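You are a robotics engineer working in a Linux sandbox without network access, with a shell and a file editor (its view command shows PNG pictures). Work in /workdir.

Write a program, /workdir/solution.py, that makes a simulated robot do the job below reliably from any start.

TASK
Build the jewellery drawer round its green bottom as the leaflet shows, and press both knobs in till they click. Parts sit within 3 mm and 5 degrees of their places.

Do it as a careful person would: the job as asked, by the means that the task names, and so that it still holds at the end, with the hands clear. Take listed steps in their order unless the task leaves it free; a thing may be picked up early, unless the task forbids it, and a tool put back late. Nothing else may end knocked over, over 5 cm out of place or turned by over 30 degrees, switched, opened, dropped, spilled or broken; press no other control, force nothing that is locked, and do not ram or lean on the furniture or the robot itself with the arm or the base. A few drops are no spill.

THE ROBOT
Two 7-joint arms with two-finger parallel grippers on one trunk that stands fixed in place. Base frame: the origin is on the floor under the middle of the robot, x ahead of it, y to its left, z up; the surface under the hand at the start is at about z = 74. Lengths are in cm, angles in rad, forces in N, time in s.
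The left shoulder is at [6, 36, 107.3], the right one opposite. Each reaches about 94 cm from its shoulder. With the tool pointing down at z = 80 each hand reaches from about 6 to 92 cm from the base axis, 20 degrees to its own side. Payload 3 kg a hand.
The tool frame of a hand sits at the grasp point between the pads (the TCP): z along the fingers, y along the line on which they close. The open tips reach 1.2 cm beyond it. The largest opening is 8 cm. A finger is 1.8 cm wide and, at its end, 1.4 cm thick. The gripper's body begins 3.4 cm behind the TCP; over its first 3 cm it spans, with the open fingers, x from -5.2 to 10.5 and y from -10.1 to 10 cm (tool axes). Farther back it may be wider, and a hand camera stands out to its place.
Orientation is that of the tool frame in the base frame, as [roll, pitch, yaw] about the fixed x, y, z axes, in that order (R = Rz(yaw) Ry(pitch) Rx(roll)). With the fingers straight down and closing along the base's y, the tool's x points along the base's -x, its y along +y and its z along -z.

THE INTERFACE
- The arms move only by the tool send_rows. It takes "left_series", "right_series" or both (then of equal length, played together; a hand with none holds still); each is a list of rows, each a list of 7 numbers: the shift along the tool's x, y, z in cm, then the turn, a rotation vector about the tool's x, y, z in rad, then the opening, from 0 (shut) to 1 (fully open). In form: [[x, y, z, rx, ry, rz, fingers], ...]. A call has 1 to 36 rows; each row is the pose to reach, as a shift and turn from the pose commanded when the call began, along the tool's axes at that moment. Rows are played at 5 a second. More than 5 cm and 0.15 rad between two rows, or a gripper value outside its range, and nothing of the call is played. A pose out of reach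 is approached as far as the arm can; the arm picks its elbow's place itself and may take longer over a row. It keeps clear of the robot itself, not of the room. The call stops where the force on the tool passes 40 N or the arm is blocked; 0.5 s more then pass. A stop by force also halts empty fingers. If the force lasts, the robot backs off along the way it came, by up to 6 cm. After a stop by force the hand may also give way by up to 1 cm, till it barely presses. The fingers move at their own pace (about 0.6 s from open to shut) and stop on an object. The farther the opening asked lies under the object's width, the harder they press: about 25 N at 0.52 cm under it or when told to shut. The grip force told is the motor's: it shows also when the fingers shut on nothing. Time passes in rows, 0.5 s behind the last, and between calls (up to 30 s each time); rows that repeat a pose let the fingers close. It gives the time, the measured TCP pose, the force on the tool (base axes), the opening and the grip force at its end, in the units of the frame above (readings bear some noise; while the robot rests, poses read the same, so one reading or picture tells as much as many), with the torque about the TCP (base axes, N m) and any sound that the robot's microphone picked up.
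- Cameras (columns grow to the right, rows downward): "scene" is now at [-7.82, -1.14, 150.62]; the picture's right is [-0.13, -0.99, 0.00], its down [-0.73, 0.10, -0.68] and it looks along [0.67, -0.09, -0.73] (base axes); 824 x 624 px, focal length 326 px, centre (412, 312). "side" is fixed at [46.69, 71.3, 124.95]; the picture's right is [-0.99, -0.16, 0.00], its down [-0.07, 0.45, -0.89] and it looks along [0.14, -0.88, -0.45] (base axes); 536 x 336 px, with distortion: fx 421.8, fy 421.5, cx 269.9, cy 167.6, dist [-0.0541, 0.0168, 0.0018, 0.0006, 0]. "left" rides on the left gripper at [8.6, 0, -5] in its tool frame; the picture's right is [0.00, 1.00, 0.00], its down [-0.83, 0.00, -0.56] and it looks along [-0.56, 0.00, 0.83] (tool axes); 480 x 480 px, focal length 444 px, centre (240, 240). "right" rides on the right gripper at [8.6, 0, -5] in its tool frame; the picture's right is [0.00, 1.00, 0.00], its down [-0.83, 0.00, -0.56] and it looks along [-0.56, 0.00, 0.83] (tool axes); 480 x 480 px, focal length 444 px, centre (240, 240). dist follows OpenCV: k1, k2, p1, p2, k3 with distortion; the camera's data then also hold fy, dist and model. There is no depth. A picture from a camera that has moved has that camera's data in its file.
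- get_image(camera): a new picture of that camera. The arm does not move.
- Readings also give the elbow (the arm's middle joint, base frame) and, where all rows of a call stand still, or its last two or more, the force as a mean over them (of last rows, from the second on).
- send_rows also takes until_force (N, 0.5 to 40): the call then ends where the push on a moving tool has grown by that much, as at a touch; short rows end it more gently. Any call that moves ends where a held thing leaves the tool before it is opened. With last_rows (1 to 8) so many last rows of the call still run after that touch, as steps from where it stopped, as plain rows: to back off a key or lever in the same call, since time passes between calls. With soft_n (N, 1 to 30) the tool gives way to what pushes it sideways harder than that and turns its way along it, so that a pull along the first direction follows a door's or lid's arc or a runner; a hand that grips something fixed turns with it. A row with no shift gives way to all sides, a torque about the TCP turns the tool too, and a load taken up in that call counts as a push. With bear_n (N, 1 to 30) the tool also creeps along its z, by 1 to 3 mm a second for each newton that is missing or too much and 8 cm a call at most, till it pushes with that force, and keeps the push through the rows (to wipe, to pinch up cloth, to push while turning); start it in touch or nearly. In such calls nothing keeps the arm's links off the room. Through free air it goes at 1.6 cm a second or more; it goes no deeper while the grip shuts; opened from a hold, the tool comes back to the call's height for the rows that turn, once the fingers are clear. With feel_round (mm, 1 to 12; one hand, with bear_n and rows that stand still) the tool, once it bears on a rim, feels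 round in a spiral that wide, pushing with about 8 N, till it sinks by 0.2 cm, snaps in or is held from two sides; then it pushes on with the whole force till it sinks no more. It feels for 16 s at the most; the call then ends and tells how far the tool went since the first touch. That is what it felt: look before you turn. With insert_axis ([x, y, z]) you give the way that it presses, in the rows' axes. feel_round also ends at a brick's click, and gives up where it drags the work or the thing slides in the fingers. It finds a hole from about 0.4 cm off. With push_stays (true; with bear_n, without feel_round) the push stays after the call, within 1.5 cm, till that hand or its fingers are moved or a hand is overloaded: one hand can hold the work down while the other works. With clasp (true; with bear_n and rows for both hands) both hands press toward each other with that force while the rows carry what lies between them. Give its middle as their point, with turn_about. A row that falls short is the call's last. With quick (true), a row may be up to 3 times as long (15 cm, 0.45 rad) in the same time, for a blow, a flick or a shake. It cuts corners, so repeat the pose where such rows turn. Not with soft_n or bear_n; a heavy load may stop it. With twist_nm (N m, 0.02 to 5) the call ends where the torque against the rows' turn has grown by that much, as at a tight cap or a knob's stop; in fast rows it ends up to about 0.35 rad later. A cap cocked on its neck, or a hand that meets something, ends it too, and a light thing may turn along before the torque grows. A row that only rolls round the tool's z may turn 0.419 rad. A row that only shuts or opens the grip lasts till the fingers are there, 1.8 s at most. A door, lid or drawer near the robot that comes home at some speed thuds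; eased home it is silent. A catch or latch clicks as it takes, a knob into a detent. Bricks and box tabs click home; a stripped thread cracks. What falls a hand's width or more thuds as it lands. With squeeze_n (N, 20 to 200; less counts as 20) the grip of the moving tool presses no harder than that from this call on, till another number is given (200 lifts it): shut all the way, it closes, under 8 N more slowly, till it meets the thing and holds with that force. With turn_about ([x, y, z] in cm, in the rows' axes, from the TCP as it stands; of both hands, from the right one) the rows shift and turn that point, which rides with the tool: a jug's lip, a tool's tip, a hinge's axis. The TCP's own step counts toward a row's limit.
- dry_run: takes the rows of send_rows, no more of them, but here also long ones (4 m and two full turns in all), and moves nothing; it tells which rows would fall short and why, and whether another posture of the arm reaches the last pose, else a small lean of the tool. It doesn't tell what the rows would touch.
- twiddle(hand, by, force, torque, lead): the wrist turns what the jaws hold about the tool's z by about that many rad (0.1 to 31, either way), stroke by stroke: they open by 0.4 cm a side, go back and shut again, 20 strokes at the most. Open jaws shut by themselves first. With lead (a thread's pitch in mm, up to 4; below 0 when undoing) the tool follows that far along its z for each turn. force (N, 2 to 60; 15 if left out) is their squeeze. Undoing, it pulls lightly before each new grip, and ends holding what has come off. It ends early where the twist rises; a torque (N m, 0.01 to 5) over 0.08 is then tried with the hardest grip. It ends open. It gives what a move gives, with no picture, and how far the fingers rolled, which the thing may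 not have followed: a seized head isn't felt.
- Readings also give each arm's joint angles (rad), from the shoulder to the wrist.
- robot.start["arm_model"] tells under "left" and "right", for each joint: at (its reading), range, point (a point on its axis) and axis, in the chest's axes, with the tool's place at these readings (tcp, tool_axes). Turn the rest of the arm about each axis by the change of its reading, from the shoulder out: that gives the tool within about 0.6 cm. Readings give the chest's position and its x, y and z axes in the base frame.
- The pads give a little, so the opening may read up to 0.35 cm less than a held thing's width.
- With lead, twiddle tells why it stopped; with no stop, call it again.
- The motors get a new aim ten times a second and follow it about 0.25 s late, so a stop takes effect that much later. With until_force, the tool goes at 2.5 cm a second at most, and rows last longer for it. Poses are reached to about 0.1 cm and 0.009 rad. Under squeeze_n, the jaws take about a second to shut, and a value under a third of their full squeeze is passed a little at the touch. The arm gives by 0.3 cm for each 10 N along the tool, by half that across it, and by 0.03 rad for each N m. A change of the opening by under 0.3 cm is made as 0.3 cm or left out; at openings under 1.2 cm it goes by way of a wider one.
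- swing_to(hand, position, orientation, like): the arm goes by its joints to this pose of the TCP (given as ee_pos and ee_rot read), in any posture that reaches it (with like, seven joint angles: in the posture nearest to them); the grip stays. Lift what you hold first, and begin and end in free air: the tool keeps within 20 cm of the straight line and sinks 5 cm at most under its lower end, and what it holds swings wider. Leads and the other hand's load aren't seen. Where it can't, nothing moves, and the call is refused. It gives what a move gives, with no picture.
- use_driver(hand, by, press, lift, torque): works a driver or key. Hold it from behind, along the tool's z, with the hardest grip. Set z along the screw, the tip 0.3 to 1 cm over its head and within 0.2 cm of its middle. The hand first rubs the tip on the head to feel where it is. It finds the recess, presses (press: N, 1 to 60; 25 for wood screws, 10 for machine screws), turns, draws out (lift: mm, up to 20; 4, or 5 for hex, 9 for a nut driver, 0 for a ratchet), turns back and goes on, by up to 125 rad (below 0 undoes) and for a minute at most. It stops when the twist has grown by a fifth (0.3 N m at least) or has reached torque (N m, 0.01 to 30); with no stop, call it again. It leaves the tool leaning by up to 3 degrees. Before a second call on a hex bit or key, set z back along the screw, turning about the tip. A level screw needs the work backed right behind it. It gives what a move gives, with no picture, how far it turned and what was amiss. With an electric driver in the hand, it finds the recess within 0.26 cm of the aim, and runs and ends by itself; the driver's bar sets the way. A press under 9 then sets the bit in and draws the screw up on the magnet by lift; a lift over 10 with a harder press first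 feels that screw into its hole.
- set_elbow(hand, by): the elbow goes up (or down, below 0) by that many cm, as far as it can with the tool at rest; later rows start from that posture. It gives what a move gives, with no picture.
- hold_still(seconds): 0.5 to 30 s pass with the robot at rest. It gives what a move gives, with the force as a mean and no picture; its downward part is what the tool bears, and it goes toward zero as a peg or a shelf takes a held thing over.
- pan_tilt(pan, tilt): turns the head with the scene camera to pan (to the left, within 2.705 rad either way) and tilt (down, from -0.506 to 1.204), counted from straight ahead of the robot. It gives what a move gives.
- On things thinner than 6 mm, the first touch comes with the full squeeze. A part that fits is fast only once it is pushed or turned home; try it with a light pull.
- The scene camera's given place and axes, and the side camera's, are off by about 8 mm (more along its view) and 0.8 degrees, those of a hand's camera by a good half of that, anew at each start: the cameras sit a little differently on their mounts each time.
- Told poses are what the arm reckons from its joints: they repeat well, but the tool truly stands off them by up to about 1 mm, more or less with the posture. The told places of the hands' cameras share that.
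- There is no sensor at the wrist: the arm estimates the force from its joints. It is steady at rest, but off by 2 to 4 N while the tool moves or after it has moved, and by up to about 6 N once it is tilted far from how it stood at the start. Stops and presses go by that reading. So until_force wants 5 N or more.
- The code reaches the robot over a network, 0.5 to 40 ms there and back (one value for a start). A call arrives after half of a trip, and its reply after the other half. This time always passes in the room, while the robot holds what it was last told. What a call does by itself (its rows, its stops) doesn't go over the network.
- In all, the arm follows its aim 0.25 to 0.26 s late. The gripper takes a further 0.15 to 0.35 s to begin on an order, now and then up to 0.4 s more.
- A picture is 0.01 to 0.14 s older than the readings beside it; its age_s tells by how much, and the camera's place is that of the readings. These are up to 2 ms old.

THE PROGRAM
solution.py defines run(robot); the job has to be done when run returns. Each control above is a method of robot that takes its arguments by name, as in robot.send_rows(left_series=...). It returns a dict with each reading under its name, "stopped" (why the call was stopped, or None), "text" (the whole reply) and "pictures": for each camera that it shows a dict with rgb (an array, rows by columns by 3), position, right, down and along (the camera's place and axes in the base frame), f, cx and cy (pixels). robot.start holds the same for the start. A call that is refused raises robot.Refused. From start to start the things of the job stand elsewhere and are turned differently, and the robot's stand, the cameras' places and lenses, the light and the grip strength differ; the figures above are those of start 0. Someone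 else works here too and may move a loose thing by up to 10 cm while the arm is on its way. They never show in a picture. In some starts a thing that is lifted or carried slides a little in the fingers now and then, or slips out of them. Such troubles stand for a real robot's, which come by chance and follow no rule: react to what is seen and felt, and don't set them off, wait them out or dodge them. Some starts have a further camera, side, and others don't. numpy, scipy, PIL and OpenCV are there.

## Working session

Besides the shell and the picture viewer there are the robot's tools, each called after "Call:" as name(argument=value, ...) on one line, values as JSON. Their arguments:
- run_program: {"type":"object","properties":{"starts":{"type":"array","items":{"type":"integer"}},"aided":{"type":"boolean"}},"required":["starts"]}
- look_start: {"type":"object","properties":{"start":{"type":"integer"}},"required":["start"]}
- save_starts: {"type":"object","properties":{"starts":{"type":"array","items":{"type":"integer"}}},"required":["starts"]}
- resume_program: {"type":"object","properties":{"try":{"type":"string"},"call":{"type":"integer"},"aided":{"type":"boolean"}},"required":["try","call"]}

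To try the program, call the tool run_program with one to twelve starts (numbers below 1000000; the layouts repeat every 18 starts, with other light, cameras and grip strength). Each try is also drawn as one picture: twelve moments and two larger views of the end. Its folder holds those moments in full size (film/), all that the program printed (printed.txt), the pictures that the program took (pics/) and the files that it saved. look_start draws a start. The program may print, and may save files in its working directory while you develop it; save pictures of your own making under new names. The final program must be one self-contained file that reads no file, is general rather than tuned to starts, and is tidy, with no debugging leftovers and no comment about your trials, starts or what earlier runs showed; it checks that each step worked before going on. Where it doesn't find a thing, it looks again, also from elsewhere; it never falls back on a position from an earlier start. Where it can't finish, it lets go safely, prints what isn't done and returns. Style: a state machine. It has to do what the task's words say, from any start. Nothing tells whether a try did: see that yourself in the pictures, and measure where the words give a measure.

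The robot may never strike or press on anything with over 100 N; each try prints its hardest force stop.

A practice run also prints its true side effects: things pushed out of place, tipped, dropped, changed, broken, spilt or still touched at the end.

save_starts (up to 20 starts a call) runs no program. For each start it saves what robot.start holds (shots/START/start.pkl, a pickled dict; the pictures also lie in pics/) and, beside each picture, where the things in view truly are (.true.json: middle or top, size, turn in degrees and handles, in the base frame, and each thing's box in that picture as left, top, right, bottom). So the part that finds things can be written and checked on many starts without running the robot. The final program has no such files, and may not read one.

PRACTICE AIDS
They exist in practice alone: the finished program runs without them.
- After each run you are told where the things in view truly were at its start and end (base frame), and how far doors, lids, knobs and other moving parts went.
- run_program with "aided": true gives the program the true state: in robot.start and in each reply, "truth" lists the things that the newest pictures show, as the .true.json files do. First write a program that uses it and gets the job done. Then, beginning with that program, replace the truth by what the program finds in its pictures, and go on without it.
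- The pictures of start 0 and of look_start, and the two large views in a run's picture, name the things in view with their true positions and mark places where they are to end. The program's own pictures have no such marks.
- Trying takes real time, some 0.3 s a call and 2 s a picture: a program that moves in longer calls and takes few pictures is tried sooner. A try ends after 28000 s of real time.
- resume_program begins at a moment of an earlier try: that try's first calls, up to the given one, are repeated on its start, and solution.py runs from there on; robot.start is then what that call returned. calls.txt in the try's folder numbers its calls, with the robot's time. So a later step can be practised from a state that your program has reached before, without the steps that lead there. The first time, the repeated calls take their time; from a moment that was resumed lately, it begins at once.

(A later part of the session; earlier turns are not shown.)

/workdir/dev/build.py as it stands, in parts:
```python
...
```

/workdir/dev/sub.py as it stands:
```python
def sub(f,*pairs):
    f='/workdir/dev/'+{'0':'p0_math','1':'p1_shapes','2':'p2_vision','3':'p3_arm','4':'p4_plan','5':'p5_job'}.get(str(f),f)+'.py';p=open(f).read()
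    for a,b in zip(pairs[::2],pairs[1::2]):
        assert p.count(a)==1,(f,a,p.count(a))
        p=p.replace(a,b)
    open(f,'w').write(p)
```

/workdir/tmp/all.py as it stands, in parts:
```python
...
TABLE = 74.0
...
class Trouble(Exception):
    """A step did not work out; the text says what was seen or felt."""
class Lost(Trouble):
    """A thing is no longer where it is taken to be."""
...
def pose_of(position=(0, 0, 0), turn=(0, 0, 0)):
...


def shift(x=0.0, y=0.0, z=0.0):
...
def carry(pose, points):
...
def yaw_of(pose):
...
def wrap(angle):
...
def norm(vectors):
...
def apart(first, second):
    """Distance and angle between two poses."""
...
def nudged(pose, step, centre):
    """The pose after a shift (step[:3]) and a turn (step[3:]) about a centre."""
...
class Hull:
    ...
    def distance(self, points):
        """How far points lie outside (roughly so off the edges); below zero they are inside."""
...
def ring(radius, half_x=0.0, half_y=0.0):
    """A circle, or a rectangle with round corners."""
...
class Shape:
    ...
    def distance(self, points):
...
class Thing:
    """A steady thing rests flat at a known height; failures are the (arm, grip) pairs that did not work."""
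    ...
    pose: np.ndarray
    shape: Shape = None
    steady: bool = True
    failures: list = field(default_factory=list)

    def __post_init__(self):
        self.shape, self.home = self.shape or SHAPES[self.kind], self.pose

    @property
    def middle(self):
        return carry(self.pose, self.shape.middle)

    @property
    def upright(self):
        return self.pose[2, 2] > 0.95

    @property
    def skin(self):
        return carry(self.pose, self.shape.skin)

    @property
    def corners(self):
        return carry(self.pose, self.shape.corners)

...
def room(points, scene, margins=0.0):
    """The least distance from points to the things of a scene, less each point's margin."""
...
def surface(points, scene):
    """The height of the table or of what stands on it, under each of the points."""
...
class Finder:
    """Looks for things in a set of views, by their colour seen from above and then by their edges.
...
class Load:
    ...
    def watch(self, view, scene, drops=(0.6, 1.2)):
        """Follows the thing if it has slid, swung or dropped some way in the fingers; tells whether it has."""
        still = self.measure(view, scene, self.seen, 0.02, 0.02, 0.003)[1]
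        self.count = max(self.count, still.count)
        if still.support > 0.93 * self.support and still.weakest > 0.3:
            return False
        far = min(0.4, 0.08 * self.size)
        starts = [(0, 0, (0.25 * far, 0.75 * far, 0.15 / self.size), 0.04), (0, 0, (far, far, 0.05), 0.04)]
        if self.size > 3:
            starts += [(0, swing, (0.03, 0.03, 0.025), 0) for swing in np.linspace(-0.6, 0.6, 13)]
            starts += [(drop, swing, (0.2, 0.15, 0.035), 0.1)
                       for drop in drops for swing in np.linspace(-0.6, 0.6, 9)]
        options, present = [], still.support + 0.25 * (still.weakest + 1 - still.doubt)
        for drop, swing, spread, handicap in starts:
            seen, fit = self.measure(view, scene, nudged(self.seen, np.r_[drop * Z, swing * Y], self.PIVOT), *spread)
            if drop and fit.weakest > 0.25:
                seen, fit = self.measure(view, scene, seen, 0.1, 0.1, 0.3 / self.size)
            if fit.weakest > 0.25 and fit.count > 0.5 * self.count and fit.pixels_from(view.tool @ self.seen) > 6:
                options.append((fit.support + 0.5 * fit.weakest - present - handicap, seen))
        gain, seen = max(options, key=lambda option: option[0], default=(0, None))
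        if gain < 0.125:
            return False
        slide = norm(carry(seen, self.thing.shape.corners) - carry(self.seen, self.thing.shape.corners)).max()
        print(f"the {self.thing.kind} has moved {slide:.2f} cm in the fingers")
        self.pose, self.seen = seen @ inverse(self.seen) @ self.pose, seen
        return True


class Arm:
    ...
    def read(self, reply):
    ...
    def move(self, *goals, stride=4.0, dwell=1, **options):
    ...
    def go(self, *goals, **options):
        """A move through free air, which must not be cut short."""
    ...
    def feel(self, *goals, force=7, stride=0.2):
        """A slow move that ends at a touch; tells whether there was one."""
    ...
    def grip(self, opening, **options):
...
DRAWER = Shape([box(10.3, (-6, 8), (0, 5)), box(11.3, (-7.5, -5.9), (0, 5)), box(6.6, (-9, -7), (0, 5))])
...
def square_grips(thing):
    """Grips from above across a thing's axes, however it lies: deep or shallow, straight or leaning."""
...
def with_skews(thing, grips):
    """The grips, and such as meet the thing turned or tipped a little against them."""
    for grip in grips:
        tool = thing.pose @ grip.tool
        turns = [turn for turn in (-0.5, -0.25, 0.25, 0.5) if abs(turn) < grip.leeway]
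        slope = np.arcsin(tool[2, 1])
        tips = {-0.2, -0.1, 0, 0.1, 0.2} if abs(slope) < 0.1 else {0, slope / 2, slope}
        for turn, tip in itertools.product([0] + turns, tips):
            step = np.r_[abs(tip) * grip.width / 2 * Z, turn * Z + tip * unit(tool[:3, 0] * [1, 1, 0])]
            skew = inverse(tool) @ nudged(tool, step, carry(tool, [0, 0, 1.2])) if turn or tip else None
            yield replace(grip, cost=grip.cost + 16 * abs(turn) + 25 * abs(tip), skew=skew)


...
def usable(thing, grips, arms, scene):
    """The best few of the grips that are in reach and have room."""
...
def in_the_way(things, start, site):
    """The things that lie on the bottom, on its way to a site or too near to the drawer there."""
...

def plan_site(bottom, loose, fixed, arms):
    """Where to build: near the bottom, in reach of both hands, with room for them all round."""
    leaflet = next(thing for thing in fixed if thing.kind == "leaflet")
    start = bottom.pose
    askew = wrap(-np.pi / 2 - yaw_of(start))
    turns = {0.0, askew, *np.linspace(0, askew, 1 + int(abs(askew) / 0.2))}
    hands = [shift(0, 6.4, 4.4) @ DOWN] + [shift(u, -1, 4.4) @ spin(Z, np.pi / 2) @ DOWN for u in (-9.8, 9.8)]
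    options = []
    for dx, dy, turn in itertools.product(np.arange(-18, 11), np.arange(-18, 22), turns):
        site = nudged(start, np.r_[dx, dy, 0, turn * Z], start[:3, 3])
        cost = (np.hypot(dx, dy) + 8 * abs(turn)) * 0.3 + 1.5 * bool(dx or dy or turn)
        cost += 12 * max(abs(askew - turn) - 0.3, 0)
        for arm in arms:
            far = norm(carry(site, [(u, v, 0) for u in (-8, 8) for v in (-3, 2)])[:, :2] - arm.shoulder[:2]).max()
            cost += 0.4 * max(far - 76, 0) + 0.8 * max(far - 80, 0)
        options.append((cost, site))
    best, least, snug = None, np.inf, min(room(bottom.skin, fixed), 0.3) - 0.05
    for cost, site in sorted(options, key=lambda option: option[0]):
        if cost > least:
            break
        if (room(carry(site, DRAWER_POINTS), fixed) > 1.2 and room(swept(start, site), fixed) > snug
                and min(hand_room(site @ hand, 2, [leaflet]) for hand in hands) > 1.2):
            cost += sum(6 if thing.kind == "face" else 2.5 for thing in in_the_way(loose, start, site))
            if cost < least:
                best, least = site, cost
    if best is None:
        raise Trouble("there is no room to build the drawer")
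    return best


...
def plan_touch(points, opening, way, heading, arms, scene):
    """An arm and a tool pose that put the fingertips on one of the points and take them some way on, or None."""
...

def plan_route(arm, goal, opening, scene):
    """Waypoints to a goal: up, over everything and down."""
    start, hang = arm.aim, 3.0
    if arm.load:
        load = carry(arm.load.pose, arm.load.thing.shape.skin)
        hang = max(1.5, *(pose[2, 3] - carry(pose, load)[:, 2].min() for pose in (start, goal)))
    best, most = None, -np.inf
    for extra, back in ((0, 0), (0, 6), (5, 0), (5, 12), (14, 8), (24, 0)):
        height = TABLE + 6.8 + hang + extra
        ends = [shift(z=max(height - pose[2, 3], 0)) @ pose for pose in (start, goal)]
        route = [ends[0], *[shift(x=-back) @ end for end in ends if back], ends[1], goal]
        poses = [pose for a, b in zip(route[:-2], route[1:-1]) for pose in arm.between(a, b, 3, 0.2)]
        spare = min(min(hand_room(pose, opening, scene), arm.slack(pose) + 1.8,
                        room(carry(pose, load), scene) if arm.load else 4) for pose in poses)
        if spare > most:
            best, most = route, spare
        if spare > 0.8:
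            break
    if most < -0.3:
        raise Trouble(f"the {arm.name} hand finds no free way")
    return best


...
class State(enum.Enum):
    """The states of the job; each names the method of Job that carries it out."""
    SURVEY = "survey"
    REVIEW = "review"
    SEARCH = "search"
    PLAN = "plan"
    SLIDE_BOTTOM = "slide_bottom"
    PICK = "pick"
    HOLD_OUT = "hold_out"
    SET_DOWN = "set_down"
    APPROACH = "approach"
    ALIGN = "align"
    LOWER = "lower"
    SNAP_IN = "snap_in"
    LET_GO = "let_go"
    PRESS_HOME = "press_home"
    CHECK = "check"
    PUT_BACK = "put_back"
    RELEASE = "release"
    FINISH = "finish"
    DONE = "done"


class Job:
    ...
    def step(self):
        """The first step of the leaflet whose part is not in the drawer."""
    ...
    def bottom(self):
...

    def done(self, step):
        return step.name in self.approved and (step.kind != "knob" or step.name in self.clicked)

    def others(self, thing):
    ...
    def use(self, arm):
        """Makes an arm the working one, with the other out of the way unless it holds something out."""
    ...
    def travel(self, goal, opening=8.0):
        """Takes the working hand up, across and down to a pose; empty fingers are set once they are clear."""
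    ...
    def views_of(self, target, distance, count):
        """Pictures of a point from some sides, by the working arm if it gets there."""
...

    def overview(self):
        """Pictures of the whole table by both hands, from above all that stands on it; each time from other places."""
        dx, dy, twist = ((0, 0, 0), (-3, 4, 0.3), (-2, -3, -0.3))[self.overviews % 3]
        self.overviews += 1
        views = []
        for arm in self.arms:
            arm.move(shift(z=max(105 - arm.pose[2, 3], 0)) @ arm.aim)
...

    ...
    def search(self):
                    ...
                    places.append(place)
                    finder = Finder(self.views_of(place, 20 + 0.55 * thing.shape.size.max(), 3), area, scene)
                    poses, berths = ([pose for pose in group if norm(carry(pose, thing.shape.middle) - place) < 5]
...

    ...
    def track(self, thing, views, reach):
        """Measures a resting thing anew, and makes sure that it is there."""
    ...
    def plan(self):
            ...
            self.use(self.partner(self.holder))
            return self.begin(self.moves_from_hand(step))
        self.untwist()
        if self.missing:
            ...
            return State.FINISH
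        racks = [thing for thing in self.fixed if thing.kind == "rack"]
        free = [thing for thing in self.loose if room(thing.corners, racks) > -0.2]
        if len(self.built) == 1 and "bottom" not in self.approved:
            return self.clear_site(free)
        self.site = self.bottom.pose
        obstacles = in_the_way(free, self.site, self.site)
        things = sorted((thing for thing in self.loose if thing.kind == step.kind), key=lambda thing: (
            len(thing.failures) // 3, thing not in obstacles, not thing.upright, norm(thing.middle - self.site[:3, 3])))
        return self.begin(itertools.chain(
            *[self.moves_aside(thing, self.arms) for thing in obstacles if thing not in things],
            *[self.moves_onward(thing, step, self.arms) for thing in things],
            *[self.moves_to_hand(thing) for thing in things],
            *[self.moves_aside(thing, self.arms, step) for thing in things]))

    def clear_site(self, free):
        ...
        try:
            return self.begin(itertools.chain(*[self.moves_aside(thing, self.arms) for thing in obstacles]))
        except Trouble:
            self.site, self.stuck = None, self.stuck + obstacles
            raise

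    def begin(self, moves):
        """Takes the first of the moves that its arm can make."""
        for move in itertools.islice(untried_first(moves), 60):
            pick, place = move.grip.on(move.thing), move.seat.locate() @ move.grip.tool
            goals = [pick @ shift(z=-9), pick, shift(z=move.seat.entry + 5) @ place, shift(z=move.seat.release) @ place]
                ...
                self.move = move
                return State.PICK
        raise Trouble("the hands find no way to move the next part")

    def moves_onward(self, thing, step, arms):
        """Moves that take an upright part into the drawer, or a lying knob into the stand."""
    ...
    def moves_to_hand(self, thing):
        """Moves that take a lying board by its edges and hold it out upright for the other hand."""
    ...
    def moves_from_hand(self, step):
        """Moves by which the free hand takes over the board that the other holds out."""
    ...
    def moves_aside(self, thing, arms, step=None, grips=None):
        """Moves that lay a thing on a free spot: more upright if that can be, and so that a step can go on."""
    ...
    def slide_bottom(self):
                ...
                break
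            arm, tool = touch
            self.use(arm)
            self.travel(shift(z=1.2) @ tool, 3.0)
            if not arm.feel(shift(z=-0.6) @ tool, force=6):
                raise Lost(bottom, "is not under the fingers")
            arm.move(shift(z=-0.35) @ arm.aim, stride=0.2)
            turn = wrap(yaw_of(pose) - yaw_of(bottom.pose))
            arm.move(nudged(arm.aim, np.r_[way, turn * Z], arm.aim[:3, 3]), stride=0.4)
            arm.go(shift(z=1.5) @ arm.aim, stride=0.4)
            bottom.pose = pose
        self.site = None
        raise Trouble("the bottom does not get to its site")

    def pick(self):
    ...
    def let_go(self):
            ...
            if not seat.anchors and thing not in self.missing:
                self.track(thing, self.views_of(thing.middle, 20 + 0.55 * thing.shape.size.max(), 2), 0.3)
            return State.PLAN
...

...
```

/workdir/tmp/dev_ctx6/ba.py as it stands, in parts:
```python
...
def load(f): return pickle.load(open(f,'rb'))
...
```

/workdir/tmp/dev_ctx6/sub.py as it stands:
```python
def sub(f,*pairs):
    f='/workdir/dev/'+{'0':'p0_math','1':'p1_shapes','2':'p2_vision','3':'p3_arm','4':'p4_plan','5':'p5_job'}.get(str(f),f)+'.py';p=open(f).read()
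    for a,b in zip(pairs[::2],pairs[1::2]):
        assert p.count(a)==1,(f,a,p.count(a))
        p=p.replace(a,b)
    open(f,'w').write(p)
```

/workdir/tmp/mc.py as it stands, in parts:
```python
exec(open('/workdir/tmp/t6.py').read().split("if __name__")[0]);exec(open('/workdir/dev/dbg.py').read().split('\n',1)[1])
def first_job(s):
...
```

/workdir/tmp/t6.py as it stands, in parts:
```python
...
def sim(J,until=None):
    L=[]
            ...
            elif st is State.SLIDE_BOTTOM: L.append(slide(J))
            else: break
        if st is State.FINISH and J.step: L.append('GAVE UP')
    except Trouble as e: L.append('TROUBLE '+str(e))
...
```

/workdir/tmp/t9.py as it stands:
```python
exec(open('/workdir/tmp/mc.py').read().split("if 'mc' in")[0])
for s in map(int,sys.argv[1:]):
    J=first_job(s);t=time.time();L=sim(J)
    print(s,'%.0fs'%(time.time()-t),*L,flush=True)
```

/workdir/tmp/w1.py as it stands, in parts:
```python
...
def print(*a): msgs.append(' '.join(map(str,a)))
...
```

```bash
cd /workdir && export OMP_NUM_THREADS=1 OPENBLAS_NUM_THREADS=1 && cat > tmp/e.py <<'EOF'
import sys; sys.path.insert(0,'/workdir/dev')
from sub import sub
sub(4,'abs(tip) * grip.width / 2 * Z','abs(tip) * (grip.width / 2 + 0.8) * Z',
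'''def plan_site(''','''def hemmed_in(thing, site, fixed, arms):
    """Whether the drawer's walls would leave the hands no plain grip on a thing that lies where it was found."""
    scene = fixed + [Thing("drawer", site, DRAWER)]
    return (apart(thing.pose, thing.home)[0] < 1 and thing.corners[:, 2].max() < TABLE + 2
            and not any(usable(thing, square_grips(thing), arms, scene)))


def plan_site(''',
'''def plan_route(''','''def plan_drags(thing, mat, arms, scene):
    """Touches on top of a thing, each with a way that draws it into the open and into reach; the best first."""
    def merit(way):
        far = min(norm((points[0] + way - arm.shoulder)[:2]) for arm in arms)
        return (sum(room(thing.skin + t * way, scene) for t in (0.2, 0.6, 1))
                - 0.5 * max(far - 68, 0) - max(mat.distance(points[0] + way), 0))

    points = carry(thing.pose, thing.shape.centroid) + np.insert([(0, 0), *ring(0.4)[::4]], 2, 0, axis=1)
    points[:, 2] = surface(points, [thing])
    snug = min(room(thing.skin, scene), 0.3) - 0.1
    for way in sorted(np.insert(ring(4.0), 2, 0, axis=1), key=merit, reverse=True):
        if all(room(thing.skin + t * way, scene) > snug for t in (0.2, 0.6, 1)):
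            touch = plan_touch(points, 0.0, way, 0.0, arms, scene)
            if touch:
                yield touch, way


def plan_route(''')
sub(5,'''    SLIDE_BOTTOM = "slide_bottom"
''','''    SLIDE_BOTTOM = "slide_bottom"
    DRAW_OUT = "draw_out"
''',
'''            return self.begin(self.moves_from_hand(step))
''','''            if not self.begin(self.moves_from_hand(step)):
                raise Trouble("the other hand cannot take the part over")
            return State.PICK
''',
'''        obstacles = in_the_way(free, self.site, self.site)
        things''','''        obstacles = in_the_way(free, self.site, self.site)
        if len(self.built) == 1:
            obstacles += [thing for thing in free if hemmed_in(thing, self.site, self.fixed, self.arms)]
        things''',
'''        return self.begin(itertools.chain(
            *[self.moves_aside(thing, self.arms) for thing in obstacles if thing not in things],
            *[self.moves_onward(thing, step, self.arms) for thing in things],
            *[self.moves_to_hand(thing) for thing in things],
            *[self.moves_aside(thing, self.arms, step) for thing in things]))
''','''        moves = itertools.chain(
            *[self.moves_aside(thing, self.arms) for thing in obstacles if thing not in things],
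            *[self.moves_onward(thing, step, self.arms) for thing in things],
            *[self.moves_to_hand(thing) for thing in things],
            *[self.moves_aside(thing, self.arms, step) for thing in things])
        return State.PICK if self.begin(moves) else State.DRAW_OUT
''',
'''        try:
            return self.begin(itertools.chain(*[self.moves_aside(thing, self.arms) for thing in obstacles]))
        except Trouble:
            self.site, self.stuck = None, self.stuck + obstacles
            raise

    def begin(self, moves):
        """Takes the first of the moves that its arm can make."""
''','''        if self.begin(itertools.chain(*[self.moves_aside(thing, self.arms) for thing in obstacles])):
            return State.PICK
        self.site, self.stuck = None, self.stuck + obstacles
        raise Trouble("the site cannot be cleared")

    def begin(self, moves):
        """Takes the first of the moves that its arm can make; tells whether there is one."""
''',
'''                return State.PICK
        raise Trouble("the hands find no way to move the next part")
''','''                return True
        return False
''',
'''        racks = [thing for thing in self.fixed if thing.kind == "rack"]
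        free = [thing for thing in self.loose if room(thing.corners, racks) > -0.2]
''','''        free = self.unracked
''',
'''    def done(self, step):
''','''    @property
    def unracked(self):
        """The loose things that do not stand in a rack."""
        racks = [thing for thing in self.fixed if thing.kind == "rack"]
        return [thing for thing in self.loose if room(thing.corners, racks) > -0.2 or not thing.upright]

    def done(self, step):
''',
'''            arm, tool = touch
            self.use(arm)
            self.travel(shift(z=1.2) @ tool, 3.0)
            if not arm.feel(shift(z=-0.6) @ tool, force=6):
                raise Lost(bottom, "is not under the fingers")
            arm.move(shift(z=-0.35) @ arm.aim, stride=0.2)
            turn = wrap(yaw_of(pose) - yaw_of(bottom.pose))
            arm.move(nudged(arm.aim, np.r_[way, turn * Z], arm.aim[:3, 3]), stride=0.4)
            arm.go(shift(z=1.5) @ arm.aim, stride=0.4)
            bottom.pose = pose
        self.site = None
        raise Trouble("the bottom does not get to its site")
''','''            self.drag(bottom, touch, 3.0, way, wrap(yaw_of(pose) - yaw_of(bottom.pose)))
            bottom.pose = pose
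        self.site = None
        raise Trouble("the bottom does not get to its site")

    def draw_out(self):
        """Draws the next part, which the fingers cannot get round, into the open."""
        for thing in self.unracked:
            if thing.kind == self.step.kind and thing.corners[:, 2].min() < TABLE + 0.4:
                for touch, way in plan_drags(thing, self.mat, self.arms, self.others(thing)):
                    self.drag(thing, touch, 0.0, way)
                    thing.pose = pose_of(way) @ thing.pose
                    self.track(thing, self.close_views(thing, 2), 0.5)
                    return State.PLAN
        raise Trouble(f"the hands find no way to move the {self.step.kind}")

    def drag(self, thing, touch, opening, way, turn=0.0):
        """Presses the fingertips on a thing and takes it along."""
        arm, tool = touch
        self.use(arm)
        self.travel(shift(z=1.2) @ tool, opening)
        if not arm.feel(shift(z=-0.6) @ tool, force=6):
            raise Lost(thing, "is not under the fingers")
        arm.move(shift(z=-0.35) @ arm.aim, stride=0.2)
        arm.move(nudged(arm.aim, np.r_[way, turn * Z], arm.aim[:3, 3]), stride=0.4)
        arm.go(shift(z=1.5) @ arm.aim, stride=0.4)
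''',
'self.views_of(thing.middle, 20 + 0.55 * thing.shape.size.max(), 2), 0.3)','self.close_views(thing, 2), 0.3)',
'Finder(self.views_of(place, 20 + 0.55 * thing.shape.size.max(), 3), area, scene)','Finder(self.close_views(replace(thing, pose=pose), 3), area, scene)',
'''    def overview(self):
''','''    def close_views(self, thing, count):
        return self.views_of(thing.middle, 20 + 0.55 * thing.shape.size.max(), count)

    def overview(self):
''')
p=open('/workdir/tmp/t6.py').read()
p=p.replace('''            else: break
''','''            elif st is State.DRAW_OUT:
                for t in J.unracked:
                    o=t.kind==J.step.kind and next(plan_drags(t,J.mat,J.arms,J.others(t)),None)
                    if o: t.pose=pose_of(o[1])@t.pose;L.append('DRAG*%s%s'%(t.kind,o[1][:2].round()));break
                else: raise Trouble('no way')
            else: break
''');open('/workdir/tmp/t6.py','w').write(p)
EOF
python3 tmp/e.py; (timeout 550 python3 tmp/t9.py 0 19 20 22 24 25 39 > tmp/o1.txt & timeout 550 python3 tmp/t9.py 28 29 31 33 41 44 45 > tmp/o2.txt; wait); cat tmp/o1.txt tmp/o2.txt | sed 's/[LR]left s [LR]right [LR]end [LR]long d [LR]short [LR]short//'
```

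```text
0 5s SITE [-7. 11.] -21->-88 (4) Lface  Rroll Rroll Rroll R*pillow40s Rpillow Rcover26 Rcover R+knob49 Rknob R+knob29 Rknob Rpull Lpull
19 6s R*cover SITE [-2. -4.] -92->-90 (1) Rface  Lroll Rroll Rroll Rpillow Rcover Rcover R+knob23 Rknob R*knob14 R+knob37 Rknob Lpull L*pull Lpull
20 4s SITE [-7.  1.] -92->-92 (1) Lface  Rroll Rroll17 Rroll R*pillow14 Rpillow Rcover Rcover R+knob23 Rknob R+knob49 Rknob Rpull Rpull
22 5s R*pull SITE [-2.  0.] -89->-89 (1) Rface  Lroll Lroll Rroll Rpillow Rcover Rcover R+knob29 Rknob R*knob R+knob49 Rknob Lpull Lpull
24 5s SITE [-3.  3.] -80->-90 (1) Lface  Rroll Rroll Rroll Rpillow17 Rcover R*cover Rcover R+knob49 Rknob R*knob R+knob37 Rknob L*pull14 Lpull17 Rpull34
25 5s L*roll SITE [-4.  1.] -84->-91 (1) Lface  Rroll Rroll Rroll Rpillow Rcover Rcover R+knob29 Rknob L*knob R+knob37 Rknob Lpull Lpull
39 4s R*knob SITE [-2.  0.] -86->-86 (1) Rface  Rroll Rroll Rroll Rpillow Rcover Rcover R+knob29 Rknob R*knob R+knob29 Rknob Rpull Rpull9
28 4s SITE [-7. -5.] -91->-91 (1) L*knob14 Lface  Rroll Rroll Rroll17 Rpillow Lcover34 Lcover L+knob49 Rknob R+knob49 Rknob Rpull Rpull
29 5s R*knob14 SITE [-2.  1.] -95->-95 (1) Rface26  Rroll Rroll Rroll Rpillow Rcover Rcover R+knob37 Rknob R*knob L+knob29 Rknob Rpull Lpull
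31 3s SITE [-4.  5.] -96->-96 (1) Lface  Rroll Rroll17 Rroll Rpillow Lcover Rcover9 R+knob49 Rknob L*knob R+knob29 Rknob Rpull Rpull
33 8s L*knob SITE [0. 0.] -91->-91 (0) R*knob Rface  Rroll Rroll R*roll31s Rroll R*pillow Rpillow Rcover Rcover R*knob R+knob29 Rknob R*knob R+knob37 Rknob Rpull Rpull
41 6s R*knob29 SITE [-7.  3.] -93->-93 (1) L*pull Lface  Rroll Rroll Rroll Rpillow Lcover26 Lcover R+knob29 Rknob R*knob14 L+knob49 Rknob Rpull Lpull
44 9s L*knob SITE [-5.  0.] -114->-90 (3) Lface  Rroll Rroll Rroll Rpillow9 Rcover Rcover R+knob49 Rknob R*knob7s R+knob37 Rknob Rpull Rpull
45 3s SITE [1. 1.] -97->-97 (1) Lface  Lroll Rroll Rroll Rpillow Rcover Lcover R+knob23 Rknob L*knob29 R+knob49 Rknob Rpull Rpull
```

```bash
cd /workdir && python3 - <<'EOF'
import pickle,glob
for r in ('021_start43','021_start45'):
    S=pickle.load(open(glob.glob(f'runs/{r}*/debug.pkl')[0],'rb'))['snaps'];print(r,[k for k in S if 540<k<680])
EOF
python3 dev/build.py resume=021_start45:620; ls runs | tail -10
```

```text
021_start43 [541, 554, 572, 578, 581, 627, 645, 651, 657]
021_start45 [563, 587, 594, 620, 652, 658]
2526 lines
019_start45
020_start45
021_start38
021_start40
021_start41
021_start43
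021_start45
021_start46
021_start47
021_start48
```

Call:
resume_program(try="021_start45", call=620, aided=true)

```text
start 45: the program ran to its end; ended at 966 s after 150 calls; force stops 0; side effects: none; picture: runs/022_start45/film.png
truly, at the start (base frame, cm): lined drawer bottom middle [55.0, -12.6, 74.2], turned -97.0 degrees; drawer face middle [42.6, -8.4, 76.5], turned -87.0 degrees; drawer end middle [36.2, -12.0, 76.8], turned -90.0 degrees; drawer side middle [58.3, 9.5, 76.8], turned -90.0 degrees; short divider middle [58.3, 18.0, 75.6], turned -90.0 degrees; drawer side middle [58.3, 5.0, 76.8], turned -90.0 degrees; short divider middle [58.3, 13.8, 75.6], turned -90.0 degrees; long divider middle [45.8, 12.5, 75.6], turned -90.0 degrees; ring roll middle [41.1, -48.9, 75.4], turned 80.0 degrees; ring roll middle [41.1, -27.6, 75.4], turned -56.0 degrees; ring roll middle [57.3, -34.2, 75.4], turned -145.0 degrees; watch pillow middle [73.1, -37.2, 75.8], turned 163.0 degrees; small cover middle [34.9, -36.3, 74.5], turned 83.0 degrees; drawer pull middle [52.2, 23.2, 76.1], turned -111.0 degrees; small cover middle [43.5, -40.4, 74.5], turned -91.0 degrees; drawer pull middle [36.8, 11.0, 76.1], turned -125.0 degrees
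truly, at the end (base frame, cm): lined drawer bottom middle [55.8, -12.4, 74.2], turned -97.0 degrees; drawer face middle [49.2, -11.6, 76.5], turned -97.0 degrees; drawer end middle [62.3, -13.2, 76.5], turned -97.0 degrees; drawer side middle [57.8, -2.8, 76.5], turned -97.0 degrees; short divider middle [55.6, -15.6, 75.7], turned -97.0 degrees; drawer side middle [55.4, -22.2, 76.5], turned -97.0 degrees; long divider middle [55.9, -12.4, 75.7], turned -97.0 degrees; ring roll middle [51.7, -5.4, 75.9], turned 83.0 degrees; ring roll middle [55.4, -5.9, 75.9], turned -97.0 degrees; ring roll middle [53.6, -5.7, 75.9], turned -97.0 degrees; watch pillow middle [51.9, -18.4, 76.3], turned 83.0 degrees; small cover middle [59.0, -12.7, 76.9], turned 83.0 degrees; drawer pull middle [47.1, -17.2, 76.9], turned -97.0 degrees; small cover middle [52.8, -12.0, 76.9], turned -97.0 degrees; drawer pull middle [48.5, -5.7, 76.9], turned -97.0 degrees; ebony knob middle [59.0, -12.7, 77.8], turned 81.0 degrees
[770 t966] The drawer is built and both knobs have clicked.
```

```bash
cd /workdir && python3 dev/build.py
```

```text
2526 lines
```

Call:
run_program(starts=[49,50,51,52,53,54,55,57,60,62], aided=true)

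```text
start 49: the program ran to its end; ended at 1398 s after 1076 calls; force stops 0; side effects: none; picture: runs/023_start49/film.png
truly, at the start (base frame, cm): lined drawer bottom middle [62.7, -15.2, 74.2], turned -96.0 degrees; drawer face middle [48.4, -11.7, 76.5], turned -106.0 degrees; drawer end middle [41.2, -7.0, 76.8], turned -90.0 degrees; drawer side middle [63.3, 14.5, 76.8], turned -90.0 degrees; short divider middle [63.3, 23.0, 75.6], turned -90.0 degrees; drawer side middle [63.3, 10.0, 76.8], turned -90.0 degrees; short divider middle [63.3, 18.8, 75.6], turned -90.0 degrees; long divider middle [50.8, 17.5, 75.6], turned -90.0 degrees; ring roll middle [63.9, -41.8, 75.4], turned -167.0 degrees; ring roll middle [74.5, -36.8, 75.4], turned 141.0 degrees; ring roll middle [64.2, -34.3, 75.4], turned -174.0 degrees; watch pillow middle [49.7, -38.8, 75.8], turned -16.0 degrees; small cover middle [39.0, -30.4, 74.5], turned 114.0 degrees; drawer pull middle [45.2, 11.9, 76.1], turned -124.0 degrees; small cover middle [39.4, -40.6, 74.5], turned -73.0 degrees; drawer pull middle [67.5, 3.4, 76.1], turned -124.0 degrees
truly, at the end (base frame, cm): lined drawer bottom middle [59.1, -10.2, 74.2], turned -96.0 degrees; drawer face middle [52.5, -9.6, 76.5], turned -96.0 degrees; drawer end middle [65.6, -10.8, 76.5], turned -96.0 degrees; drawer side middle [60.9, -0.5, 76.5], turned -95.0 degrees; short divider middle [59.0, -13.4, 75.7], turned -96.0 degrees; drawer side middle [59.0, -20.0, 76.5], turned -96.0 degrees; short divider middle [59.6, -7.0, 75.7], turned -96.0 degrees; long divider middle [59.3, -10.2, 75.7], turned -96.0 degrees; ring roll middle [54.9, -3.3, 75.9], turned -96.0 degrees; ring roll middle [56.8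, -3.5, 75.9], turned -96.0 degrees; ring roll middle [58.6, -3.7, 75.9], turned -96.0 degrees; watch pillow middle [55.4, -16.3, 76.3], turned -95.0 degrees; small cover middle [56.2, -9.8, 76.9], turned 84.0 degrees; drawer pull middle [50.6, -15.2, 76.9], turned -96.0 degrees; small cover middle [62.3, -10.5, 76.9], turned -96.0 degrees; drawer pull middle [51.7, -3.7, 76.9], turned -96.0 degrees
[1076 t1398] The drawer is built and both knobs have clicked.

start 50: the program ran to its end; ended at 1662 s after 1312 calls; force stops 0; side effects: none; picture: runs/023_start50/film.png
truly, at the start (base frame, cm): lined drawer bottom middle [64.6, -4.6, 74.2], turned -94.0 degrees; drawer face middle [50.9, -1.9, 76.5], turned -93.0 degrees; drawer end middle [41.2, -2.0, 76.8], turned -90.0 degrees; drawer side middle [63.3, 19.5, 76.8], turned -90.0 degrees; short divider middle [63.3, 28.0, 75.6], turned -90.0 degrees; drawer side middle [63.3, 15.0, 76.8], turned -90.0 degrees; short divider middle [63.3, 23.8, 75.6], turned -90.0 degrees; long divider middle [50.8, 22.5, 75.6], turned -90.0 degrees; ring roll middle [62.9, -26.5, 75.4], turned -91.0 degrees; ring roll middle [83.0, -31.8, 75.4], turned -73.0 degrees; ring roll middle [64.0, -33.9, 75.4], turned -176.0 degrees; watch pillow middle [43.7, -24.8, 75.8], turned -1.0 degrees; small cover middle [53.6, -19.9, 74.5], turned -96.0 degrees; drawer pull middle [45.7, 27.0, 76.1], turned -47.0 degrees; small cover middle [42.8, -35.1, 74.5], turned 70.0 degrees; drawer pull middle [45.1, 13.4, 76.1], turned 88.0 degrees
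truly, at the end (base frame, cm): lined drawer bottom middle [61.2, -5.2, 74.2], turned -93.0 degrees; drawer face middle [54.5, -4.9, 76.5], turned -93.0 degrees; drawer end middle [67.7, -5.4, 76.5], turned -93.0 degrees; drawer side middle [62.5, 4.6, 76.5], turned -92.0 degrees; short divider middle [61.2, -8.3, 75.7], turned -93.0 degrees; drawer side middle [61.5, -15.0, 76.5], turned -93.0 degrees; short divider middle [61.5, -1.9, 75.7], turned -93.0 degrees; long divider middle [61.3, -5.1, 75.7], turned -93.0 degrees; ring roll middle [60.4, 1.3, 75.9], turned -93.0 degrees; ring roll middle [56.6, 1.5, 75.9], turned -93.0 degrees; ring roll middle [58.6, 1.4, 75.9], turned -93.0 degrees; watch pillow middle [57.8, -11.5, 76.3], turned -93.0 degrees; small cover middle [58.3, -4.9, 76.9], turned -93.0 degrees; drawer pull middle [52.9, -10.6, 76.9], turned -93.0 degrees; small cover middle [64.5, -5.3, 76.9], turned 87.0 degrees; drawer pull middle [53.4, 1.0, 76.9], turned -93.0 degrees
[1312 t1662] The drawer is built and both knobs have clicked.

start 51: the program ran to its end; ended at 1326 s after 1032 calls; force stops 0; side effects: none; picture: runs/023_start51/film.png
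truly, at the start (base frame, cm): lined drawer bottom middle [65.8, -10.1, 74.2], turned -91.0 degrees; drawer face middle [53.9, -13.3, 76.5], turned -79.0 degrees; drawer end middle [46.2, -12.0, 76.8], turned -90.0 degrees; drawer side middle [68.3, 9.5, 76.8], turned -90.0 degrees; short divider middle [68.3, 18.0, 75.6], turned -90.0 degrees; drawer side middle [68.3, 5.0, 76.8], turned -90.0 degrees; short divider middle [68.3, 13.8, 75.6], turned -90.0 degrees; long divider middle [55.8, 12.5, 75.6], turned -90.0 degrees; ring roll middle [40.9, -16.7, 75.4], turned 94.0 degrees; ring roll middle [67.5, -27.6, 75.4], turned 133.0 degrees; ring roll middle [90.3, -44.8, 75.4], turned 151.0 degrees; watch pillow middle [80.6, -41.1, 75.8], turned 32.0 degrees; small cover middle [44.7, -30.6, 74.5], turned -19.0 degrees; drawer pull middle [50.6, 1.0, 76.1], turned 156.0 degrees; small cover middle [48.5, -41.1, 74.5], turned -63.0 degrees; drawer pull middle [45.7, -24.0, 76.1], turned 109.0 degrees
truly, at the end (base frame, cm): lined drawer bottom middle [65.7, -10.4, 74.2], turned -92.0 degrees; drawer face middle [59.0, -10.2, 76.5], turned -92.0 degrees; drawer end middle [72.2, -10.5, 76.5], turned -92.0 degrees; drawer side middle [66.8, -0.5, 76.5], turned -91.0 degrees; short divider middle [65.8, -13.5, 75.7], turned -91.0 degrees; drawer side middle [66.2, -20.2, 76.5], turned -92.0 degrees; short divider middle [65.9, -7.1, 75.7], turned -91.0 degrees; long divider middle [65.8, -10.3, 75.7], turned -92.0 degrees; ring roll middle [62.8, -3.8, 75.9], turned 89.0 degrees; ring roll middle [64.7, -3.8, 75.9], turned 89.0 degrees; ring roll middle [61.0, -3.7, 75.9], turned 88.0 degrees; watch pillow middle [62.4, -16.6, 76.3], turned -92.0 degrees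; small cover middle [62.6, -10.1, 76.9], turned -92.0 degrees; drawer pull middle [57.8, -4.3, 76.9], turned -92.0 degrees; small cover middle [68.9, -10.3, 76.9], turned -92.0 degrees; drawer pull middle [57.5, -15.9, 76.9], turned -92.0 degrees
[1032 t1326] The drawer is built and both knobs have clicked.

start 52: the program ran to its end; ended at 1077 s after 851 calls; force stops 1, the hardest at 40 N; side effects: none; picture: runs/023_start52/film.png
truly, at the start (base frame, cm): lined drawer bottom middle [60.1, -10.1, 74.2], turned -89.0 degrees; drawer face middle [50.9, -8.9, 76.5], turned -87.0 degrees; drawer end middle [41.2, -7.0, 76.8], turned -90.0 degrees; drawer side middle [63.3, 14.5, 76.8], turned -90.0 degrees; short divider middle [63.3, 23.0, 75.6], turned -90.0 degrees; drawer side middle [63.3, 10.0, 76.8], turned -90.0 degrees; short divider middle [63.3, 18.8, 75.6], turned -90.0 degrees; long divider middle [50.8, 17.5, 75.6], turned -90.0 degrees; ring roll middle [53.4, -24.7, 75.4], turned 147.0 degrees; ring roll middle [45.4, -17.8, 75.4], turned 103.0 degrees; ring roll middle [73.3, -39.7, 75.4], turned 124.0 degrees; watch pillow middle [66.3, -28.4, 75.8], turned -146.0 degrees; small cover middle [40.7, -39.2, 74.5], turned 108.0 degrees; drawer pull middle [41.7, 12.4, 76.1], turned 159.0 degrees; small cover middle [44.0, -26.9, 74.5], turned -18.0 degrees; drawer pull middle [68.3, 3.7, 76.1], turned 146.0 degrees
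truly, at the end (base frame, cm): lined drawer bottom middle [61.3, -10.8, 74.2], turned -90.0 degrees; drawer face middle [54.7, -10.7, 76.5], turned -90.0 degrees; drawer end middle [67.8, -10.7, 76.5], turned -90.0 degrees; drawer side middle [62.2, -0.9, 76.5], turned -90.0 degrees; short divider middle [61.4, -13.9, 75.7], turned -90.0 degrees; drawer side middle [62.1, -20.6, 76.5], turned -90.0 degrees; short divider middle [61.5, -7.5, 75.7], turned -90.0 degrees; long divider middle [61.4, -10.7, 75.8], turned -90.0 degrees; ring roll middle [56.5, -4.3, 75.9], turned 90.0 degrees; ring roll middle [60.2, -4.3, 75.9], turned 90.0 degrees; ring roll middle [58.3, -4.3, 75.9], turned 90.0 degrees; watch pillow middle [58.2, -17.1, 76.3], turned -90.0 degrees; small cover middle [64.5, -10.6, 76.9], turned 90.0 degrees; drawer pull middle [53.3, -16.5, 76.9], turned -90.0 degrees; small cover middle [58.3, -10.6, 76.9], turned -90.0 degrees; drawer pull middle [53.3, -4.9, 76.9], turned -90.0 degrees
[851 t1077] The drawer is built and both knobs have clicked.

start 53: the program ran to its end; ended at 1456 s after 1126 calls; force stops 0; side effects: none; picture: runs/023_start53/film.png
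truly, at the start (base frame, cm): lined drawer bottom middle [68.2, 4.7, 74.2], turned 101.0 degrees; drawer face middle [52.2, 2.2, 76.5], turned -94.0 degrees; drawer end middle [46.2, 3.0, 76.8], turned -90.0 degrees; drawer side middle [68.3, 24.5, 76.8], turned -90.0 degrees; short divider middle [68.3, 33.0, 75.6], turned -90.0 degrees; drawer side middle [68.3, 20.0, 76.8], turned -90.0 degrees; short divider middle [68.3, 28.8, 75.6], turned -90.0 degrees; long divider middle [55.8, 27.5, 75.6], turned -90.0 degrees; ring roll middle [72.9, -32.3, 75.4], turned 14.0 degrees; ring roll middle [81.1, -26.9, 75.4], turned -72.0 degrees; ring roll middle [72.1, -14.7, 75.4], turned -155.0 degrees; watch pillow middle [70.0, -24.8, 75.8], turned -154.0 degrees; small cover middle [60.2, -15.6, 74.5], turned 28.0 degrees; drawer pull middle [46.7, 36.3, 76.1], turned 141.0 degrees; small cover middle [48.7, -15.7, 74.5], turned 73.0 degrees; drawer pull middle [43.2, 1.5, 76.1], turned -91.0 degrees
truly, at the end (base frame, cm): lined drawer bottom middle [65.6, 3.7, 74.2], turned 101.0 degrees; drawer face middle [59.0, 2.5, 76.5], turned -79.0 degrees; drawer end middle [72.0, 4.9, 76.5], turned -79.0 degrees; drawer side middle [64.6, 13.5, 76.5], turned -79.0 degrees; short divider middle [66.4, 0.6, 75.7], turned -80.0 degrees; drawer side middle [68.2, -5.8, 76.5], turned -80.0 degrees; short divider middle [65.2, 6.9, 75.7], turned -80.0 degrees; long divider middle [65.7, 3.7, 75.7], turned -79.0 degrees; ring roll middle [59.6, 9.2, 75.9], turned 101.0 degrees; ring roll middle [61.5, 9.5, 75.9], turned -80.0 degrees; ring roll middle [63.3, 9.8, 75.9], turned -80.0 degrees; watch pillow middle [63.8, -3.2, 76.3], turned -80.0 degrees; small cover middle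 [62.7, 3.2, 76.9], turned 101.0 degrees; drawer pull middle [58.8, -3.4, 76.9], turned -80.0 degrees; small cover middle [68.7, 4.3, 76.9], turned 101.0 degrees; drawer pull middle [56.6, 8.0, 76.9], turned -80.0 degrees
[1126 t1456] The drawer is built and both knobs have clicked.

start 54: the program ran to its end; ended at 1180 s after 893 calls; force stops 0; side effects: none; picture: runs/023_start54/film.png
truly, at the start (base frame, cm): lined drawer bottom middle [72.3, -22.3, 74.2], turned -21.0 degrees; drawer face middle [56.3, -11.4, 76.5], turned -96.0 degrees; drawer end middle [51.2, -12.0, 76.8], turned -90.0 degrees; drawer side middle [73.3, 9.5, 76.8], turned -90.0 degrees; short divider middle [73.3, 18.0, 75.6], turned -90.0 degrees; drawer side middle [73.3, 5.0, 76.8], turned -90.0 degrees; short divider middle [73.3, 13.8, 75.6], turned -90.0 degrees; long divider middle [60.8, 12.5, 75.6], turned -90.0 degrees; ring roll middle [49.5, -43.6, 75.4], turned 165.0 degrees; ring roll middle [57.0, -47.5, 75.4], turned -169.0 degrees; ring roll middle [73.6, -40.5, 75.4], turned -83.0 degrees; watch pillow middle [93.5, -38.8, 75.8], turned 7.0 degrees; small cover middle [52.1, -29.5, 74.5], turned -135.0 degrees; drawer pull middle [46.8, -4.2, 76.1], turned -120.0 degrees; small cover middle [57.3, -41.0, 74.5], turned -90.0 degrees; drawer pull middle [49.6, 3.9, 76.1], turned 64.0 degrees
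truly, at the end (base frame, cm): lined drawer bottom middle [66.2, -11.4, 74.2], turned -90.0 degrees; drawer face middle [59.6, -11.4, 76.5], turned -90.0 degrees; drawer end middle [72.7, -11.4, 76.5], turned -90.0 degrees; drawer side middle [67.0, -1.6, 76.5], turned -90.0 degrees; short divider middle [66.4, -14.6, 75.7], turned -90.0 degrees; drawer side middle [67.0, -21.2, 76.5], turned -90.0 degrees; short divider middle [66.4, -8.2, 75.7], turned -90.0 degrees; long divider middle [66.3, -11.3, 75.7], turned -90.0 degrees; ring roll middle [63.2, -4.9, 75.9], turned -90.0 degrees; ring roll middle [61.3, -4.9, 75.9], turned -90.0 degrees; ring roll middle [65.1, -4.9, 75.9], turned -90.0 degrees; watch pillow middle [63.1, -17.9, 76.3], turned -90.0 degrees; small cover middle [63.3, -11.3, 76.9], turned -90.0 degrees; drawer pull middle [58.2, -5.6, 76.9], turned -90.0 degrees; small cover middle [69.5, -11.3, 76.9], turned -90.0 degrees; drawer pull middle [58.2, -17.2, 76.9], turned -90.0 degrees
[893 t1180] The drawer is built and both knobs have clicked.

start 55: the program ran to its end; ended at 1039 s after 800 calls; force stops 0; side effects: none; picture: runs/023_start55/film.png
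truly, at the start (base frame, cm): lined drawer bottom middle [66.5, 5.4, 74.2], turned -92.0 degrees; drawer face middle [56.8, 4.8, 76.5], turned -91.0 degrees; drawer end middle [46.2, 8.0, 76.8], turned -90.0 degrees; drawer side middle [68.3, 29.5, 76.8], turned -90.0 degrees; short divider middle [68.3, 38.0, 75.6], turned -90.0 degrees; drawer side middle [68.3, 25.0, 76.8], turned -90.0 degrees; short divider middle [68.3, 33.8, 75.6], turned -90.0 degrees; long divider middle [55.8, 32.5, 75.6], turned -90.0 degrees; ring roll middle [45.0, -23.2, 75.4], turned -21.0 degrees; ring roll middle [75.1, -28.3, 75.4], turned -154.0 degrees; ring roll middle [48.9, -28.4, 75.4], turned 4.0 degrees; watch pillow middle [71.4, -21.5, 75.8], turned -86.0 degrees; small cover middle [49.6, -15.4, 74.5], turned 0.0 degrees; drawer pull middle [43.8, 39.8, 76.1], turned 144.0 degrees; small cover middle [69.7, -11.6, 74.5], turned -70.0 degrees; drawer pull middle [63.4, 19.2, 76.1], turned -154.0 degrees
truly, at the end (base frame, cm): lined drawer bottom middle [65.5, 0.5, 74.2], turned -92.0 degrees; drawer face middle [58.8, 0.8, 76.5], turned -92.0 degrees; drawer end middle [72.0, 0.3, 76.5], turned -92.0 degrees; drawer side middle [66.7, 10.3, 76.5], turned -92.0 degrees; short divider middle [65.5, -2.7, 75.7], turned -92.0 degrees; drawer side middle [65.9, -9.3, 76.5], turned -92.0 degrees; short divider middle [65.8, 3.7, 75.7], turned -92.0 degrees; long divider middle [65.6, 0.5, 75.7], turned -92.0 degrees; ring roll middle [62.7, 7.1, 75.9], turned 88.0 degrees; ring roll middle [64.6, 7.0, 75.9], turned -92.0 degrees; ring roll middle [60.9, 7.2, 75.9], turned 88.0 degrees; watch pillow middle [62.1, -5.8, 76.3], turned -92.0 degrees; small cover middle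 [62.6, 0.6, 76.9], turned -92.0 degrees; drawer pull middle [57.2, -5.0, 76.9], turned -92.0 degrees; small cover middle [68.7, 0.4, 76.9], turned 88.0 degrees; drawer pull middle [57.7, 6.6, 76.9], turned -92.0 degrees
[800 t1039] The drawer is built and both knobs have clicked.

start 57: the program ran to its end; ended at 1134 s after 868 calls; force stops 0; side effects: none; picture: runs/023_start57/film.png
truly, at the start (base frame, cm): lined drawer bottom middle [68.6, -4.5, 74.2], turned -86.0 degrees; drawer face middle [52.4, -5.5, 76.5], turned -88.0 degrees; drawer end middle [46.2, -7.0, 76.8], turned -90.0 degrees; drawer side middle [68.3, 14.5, 76.8], turned -90.0 degrees; short divider middle [68.3, 23.0, 75.6], turned -90.0 degrees; drawer side middle [68.3, 10.0, 76.8], turned -90.0 degrees; short divider middle [68.3, 18.8, 75.6], turned -90.0 degrees; long divider middle [55.8, 17.5, 75.6], turned -90.0 degrees; ring roll middle [69.8, -24.6, 75.4], turned 39.0 degrees; ring roll middle [71.9, -37.9, 75.4], turned -56.0 degrees; ring roll middle [68.5, -31.3, 75.4], turned -21.0 degrees; watch pillow middle [54.7, -39.2, 75.8], turned 51.0 degrees; small cover middle [51.9, -25.2, 74.5], turned -18.0 degrees; drawer pull middle [51.2, 16.0, 76.1], turned 120.0 degrees; small cover middle [45.5, -37.1, 74.5], turned -100.0 degrees; drawer pull middle [50.0, 11.2, 76.1], turned -20.0 degrees
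truly, at the end (base frame, cm): lined drawer bottom middle [67.1, -4.5, 74.2], turned -84.0 degrees; drawer face middle [60.5, -5.2, 76.5], turned -84.0 degrees; drawer end middle [73.7, -3.8, 76.5], turned -84.0 degrees; drawer side middle [67.0, 5.4, 76.5], turned -84.0 degrees; short divider middle [67.7, -7.6, 75.7], turned -84.0 degrees; drawer side middle [69.0, -14.1, 76.5], turned -84.0 degrees; short divider middle [67.0, -1.2, 75.7], turned -84.0 degrees; long divider middle [67.3, -4.4, 75.7], turned -84.0 degrees; ring roll middle [65.4, 1.8, 75.9], turned 96.0 degrees; ring roll middle [61.6, 1.4, 75.9], turned -84.0 degrees; ring roll middle [63.6, 1.6, 75.9], turned 96.0 degrees; watch pillow middle [64.7, -11.1, 76.3], turned 96.0 degrees; small cover middle [64.1, -4.7, 76.9], turned -84.0 degrees; drawer pull middle [59.7, -11.1, 76.9], turned -84.0 degrees; small cover middle [70.4, -4.0, 76.9], turned -84.0 degrees; drawer pull middle [58.6, 0.5, 76.9], turned -84.0 degrees
[868 t1134] The drawer is built and both knobs have clicked.

start 60: the program ran to its end; ended at 1251 s after 963 calls; force stops 0; side effects: none; picture: runs/023_start60/film.png
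truly, at the start (base frame, cm): lined drawer bottom middle [67.0, -8.2, 74.2], turned -80.0 degrees; drawer face middle [56.0, -2.0, 76.5], turned -93.0 degrees; drawer end middle [51.2, -7.0, 76.8], turned -90.0 degrees; drawer side middle [73.3, 14.5, 76.8], turned -90.0 degrees; short divider middle [73.3, 23.0, 75.6], turned -90.0 degrees; drawer side middle [73.3, 10.0, 76.8], turned -90.0 degrees; short divider middle [73.3, 18.8, 75.6], turned -90.0 degrees; long divider middle [60.8, 17.5, 75.6], turned -90.0 degrees; ring roll middle [68.7, -26.9, 75.4], turned -147.0 degrees; ring roll middle [59.5, -32.9, 75.4], turned -18.0 degrees; ring roll middle [58.5, -25.7, 75.4], turned -90.0 degrees; watch pillow middle [89.3, -40.4, 75.8], turned 77.0 degrees; small cover middle [69.6, -43.2, 74.5], turned -58.0 degrees; drawer pull middle [47.1, 9.7, 76.1], turned 104.0 degrees; small cover middle [52.0, -42.4, 74.5], turned -63.0 degrees; drawer pull middle [79.9, 3.8, 76.1], turned 123.0 degrees
truly, at the end (base frame, cm): lined drawer bottom middle [64.6, -5.7, 74.2], turned -88.0 degrees; drawer face middle [57.9, -5.9, 76.5], turned -88.0 degrees; drawer end middle [71.1, -5.5, 76.5], turned -88.0 degrees; drawer side middle [65.1, 4.1, 76.5], turned -88.0 degrees; short divider middle [64.8, -8.9, 75.7], turned -88.0 degrees; drawer side middle [65.7, -15.5, 76.5], turned -88.0 degrees; short divider middle [64.6, -2.5, 75.7], turned -88.0 degrees; long divider middle [64.7, -5.7, 75.7], turned -88.0 degrees; ring roll middle [63.2, 0.7, 75.9], turned -88.0 degrees; ring roll middle [59.5, 0.5, 75.9], turned -88.0 degrees; ring roll middle [61.3, 0.6, 75.9], turned -88.0 degrees; watch pillow middle [61.7, -12.3, 76.3], turned 92.0 degrees; small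 cover middle [67.8, -5.7, 76.9], turned -88.0 degrees; drawer pull middle [56.7, -11.8, 76.9], turned -88.0 degrees; small cover middle [61.6, -5.9, 76.9], turned -88.0 degrees; drawer pull middle [56.4, -0.2, 76.9], turned -88.0 degrees
[963 t1251] The drawer is built and both knobs have clicked.

start 62: the program ran to its end; ended at 1141 s after 870 calls; force stops 0; side effects: none; picture: runs/023_start62/film.png
truly, at the start (base frame, cm): lined drawer bottom middle [72.0, -1.2, 74.2], turned -114.0 degrees; drawer face middle [59.3, -3.3, 76.5], turned -90.0 degrees; drawer end middle [51.2, -2.0, 76.8], turned -90.0 degrees; drawer side middle [73.3, 19.5, 76.8], turned -90.0 degrees; short divider middle [73.3, 28.0, 75.6], turned -90.0 degrees; drawer side middle [73.3, 15.0, 76.8], turned -90.0 degrees; short divider middle [73.3, 23.8, 75.6], turned -90.0 degrees; long divider middle [60.8, 22.5, 75.6], turned -90.0 degrees; ring roll middle [70.0, -17.5, 75.4], turned -127.0 degrees; ring roll middle [77.3, -19.9, 75.4], turned 154.0 degrees; ring roll middle [76.4, -31.9, 75.4], turned 62.0 degrees; watch pillow middle [86.8, -33.5, 75.8], turned -129.0 degrees; small cover middle [54.3, -24.1, 74.5], turned -133.0 degrees; drawer pull middle [57.3, 14.8, 76.1], turned -53.0 degrees; small cover middle [55.4, -33.7, 74.5], turned 87.0 degrees; drawer pull middle [49.9, 11.6, 76.1], turned -129.0 degrees
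truly, at the end (base frame, cm): lined drawer bottom middle [67.0, -1.3, 74.2], turned -94.0 degrees; drawer face middle [60.4, -0.8, 76.5], turned -94.0 degrees; drawer end middle [73.5, -1.7, 76.5], turned -94.0 degrees; drawer side middle [68.5, 8.5, 76.5], turned -94.0 degrees; short divider middle [66.9, -4.4, 75.7], turned -94.0 degrees; drawer side middle [67.1, -11.1, 76.5], turned -94.0 degrees; short divider middle [67.3, 2.0, 75.7], turned -94.0 degrees; long divider middle [67.1, -1.2, 75.7], turned -94.0 degrees; ring roll middle [66.3, 5.3, 75.9], turned -94.0 degrees; ring roll middle [64.5, 5.4, 75.9], turned -94.0 degrees; ring roll middle [62.6, 5.6, 75.9], turned 86.0 degrees; watch pillow middle [63.6, -7.4, 76.3], turned -94.0 degrees; small cover middle [64.0, -1.0, 76.9], turned -94.0 degrees; drawer pull middle [59.4, 5.1, 76.9], turned -94.0 degrees; small cover middle [70.2, -1.4, 76.9], turned 86.0 degrees; drawer pull middle [58.6, -6.4, 76.9], turned -94.0 degrees
[870 t1141] The drawer is built and both knobs have clicked.
```

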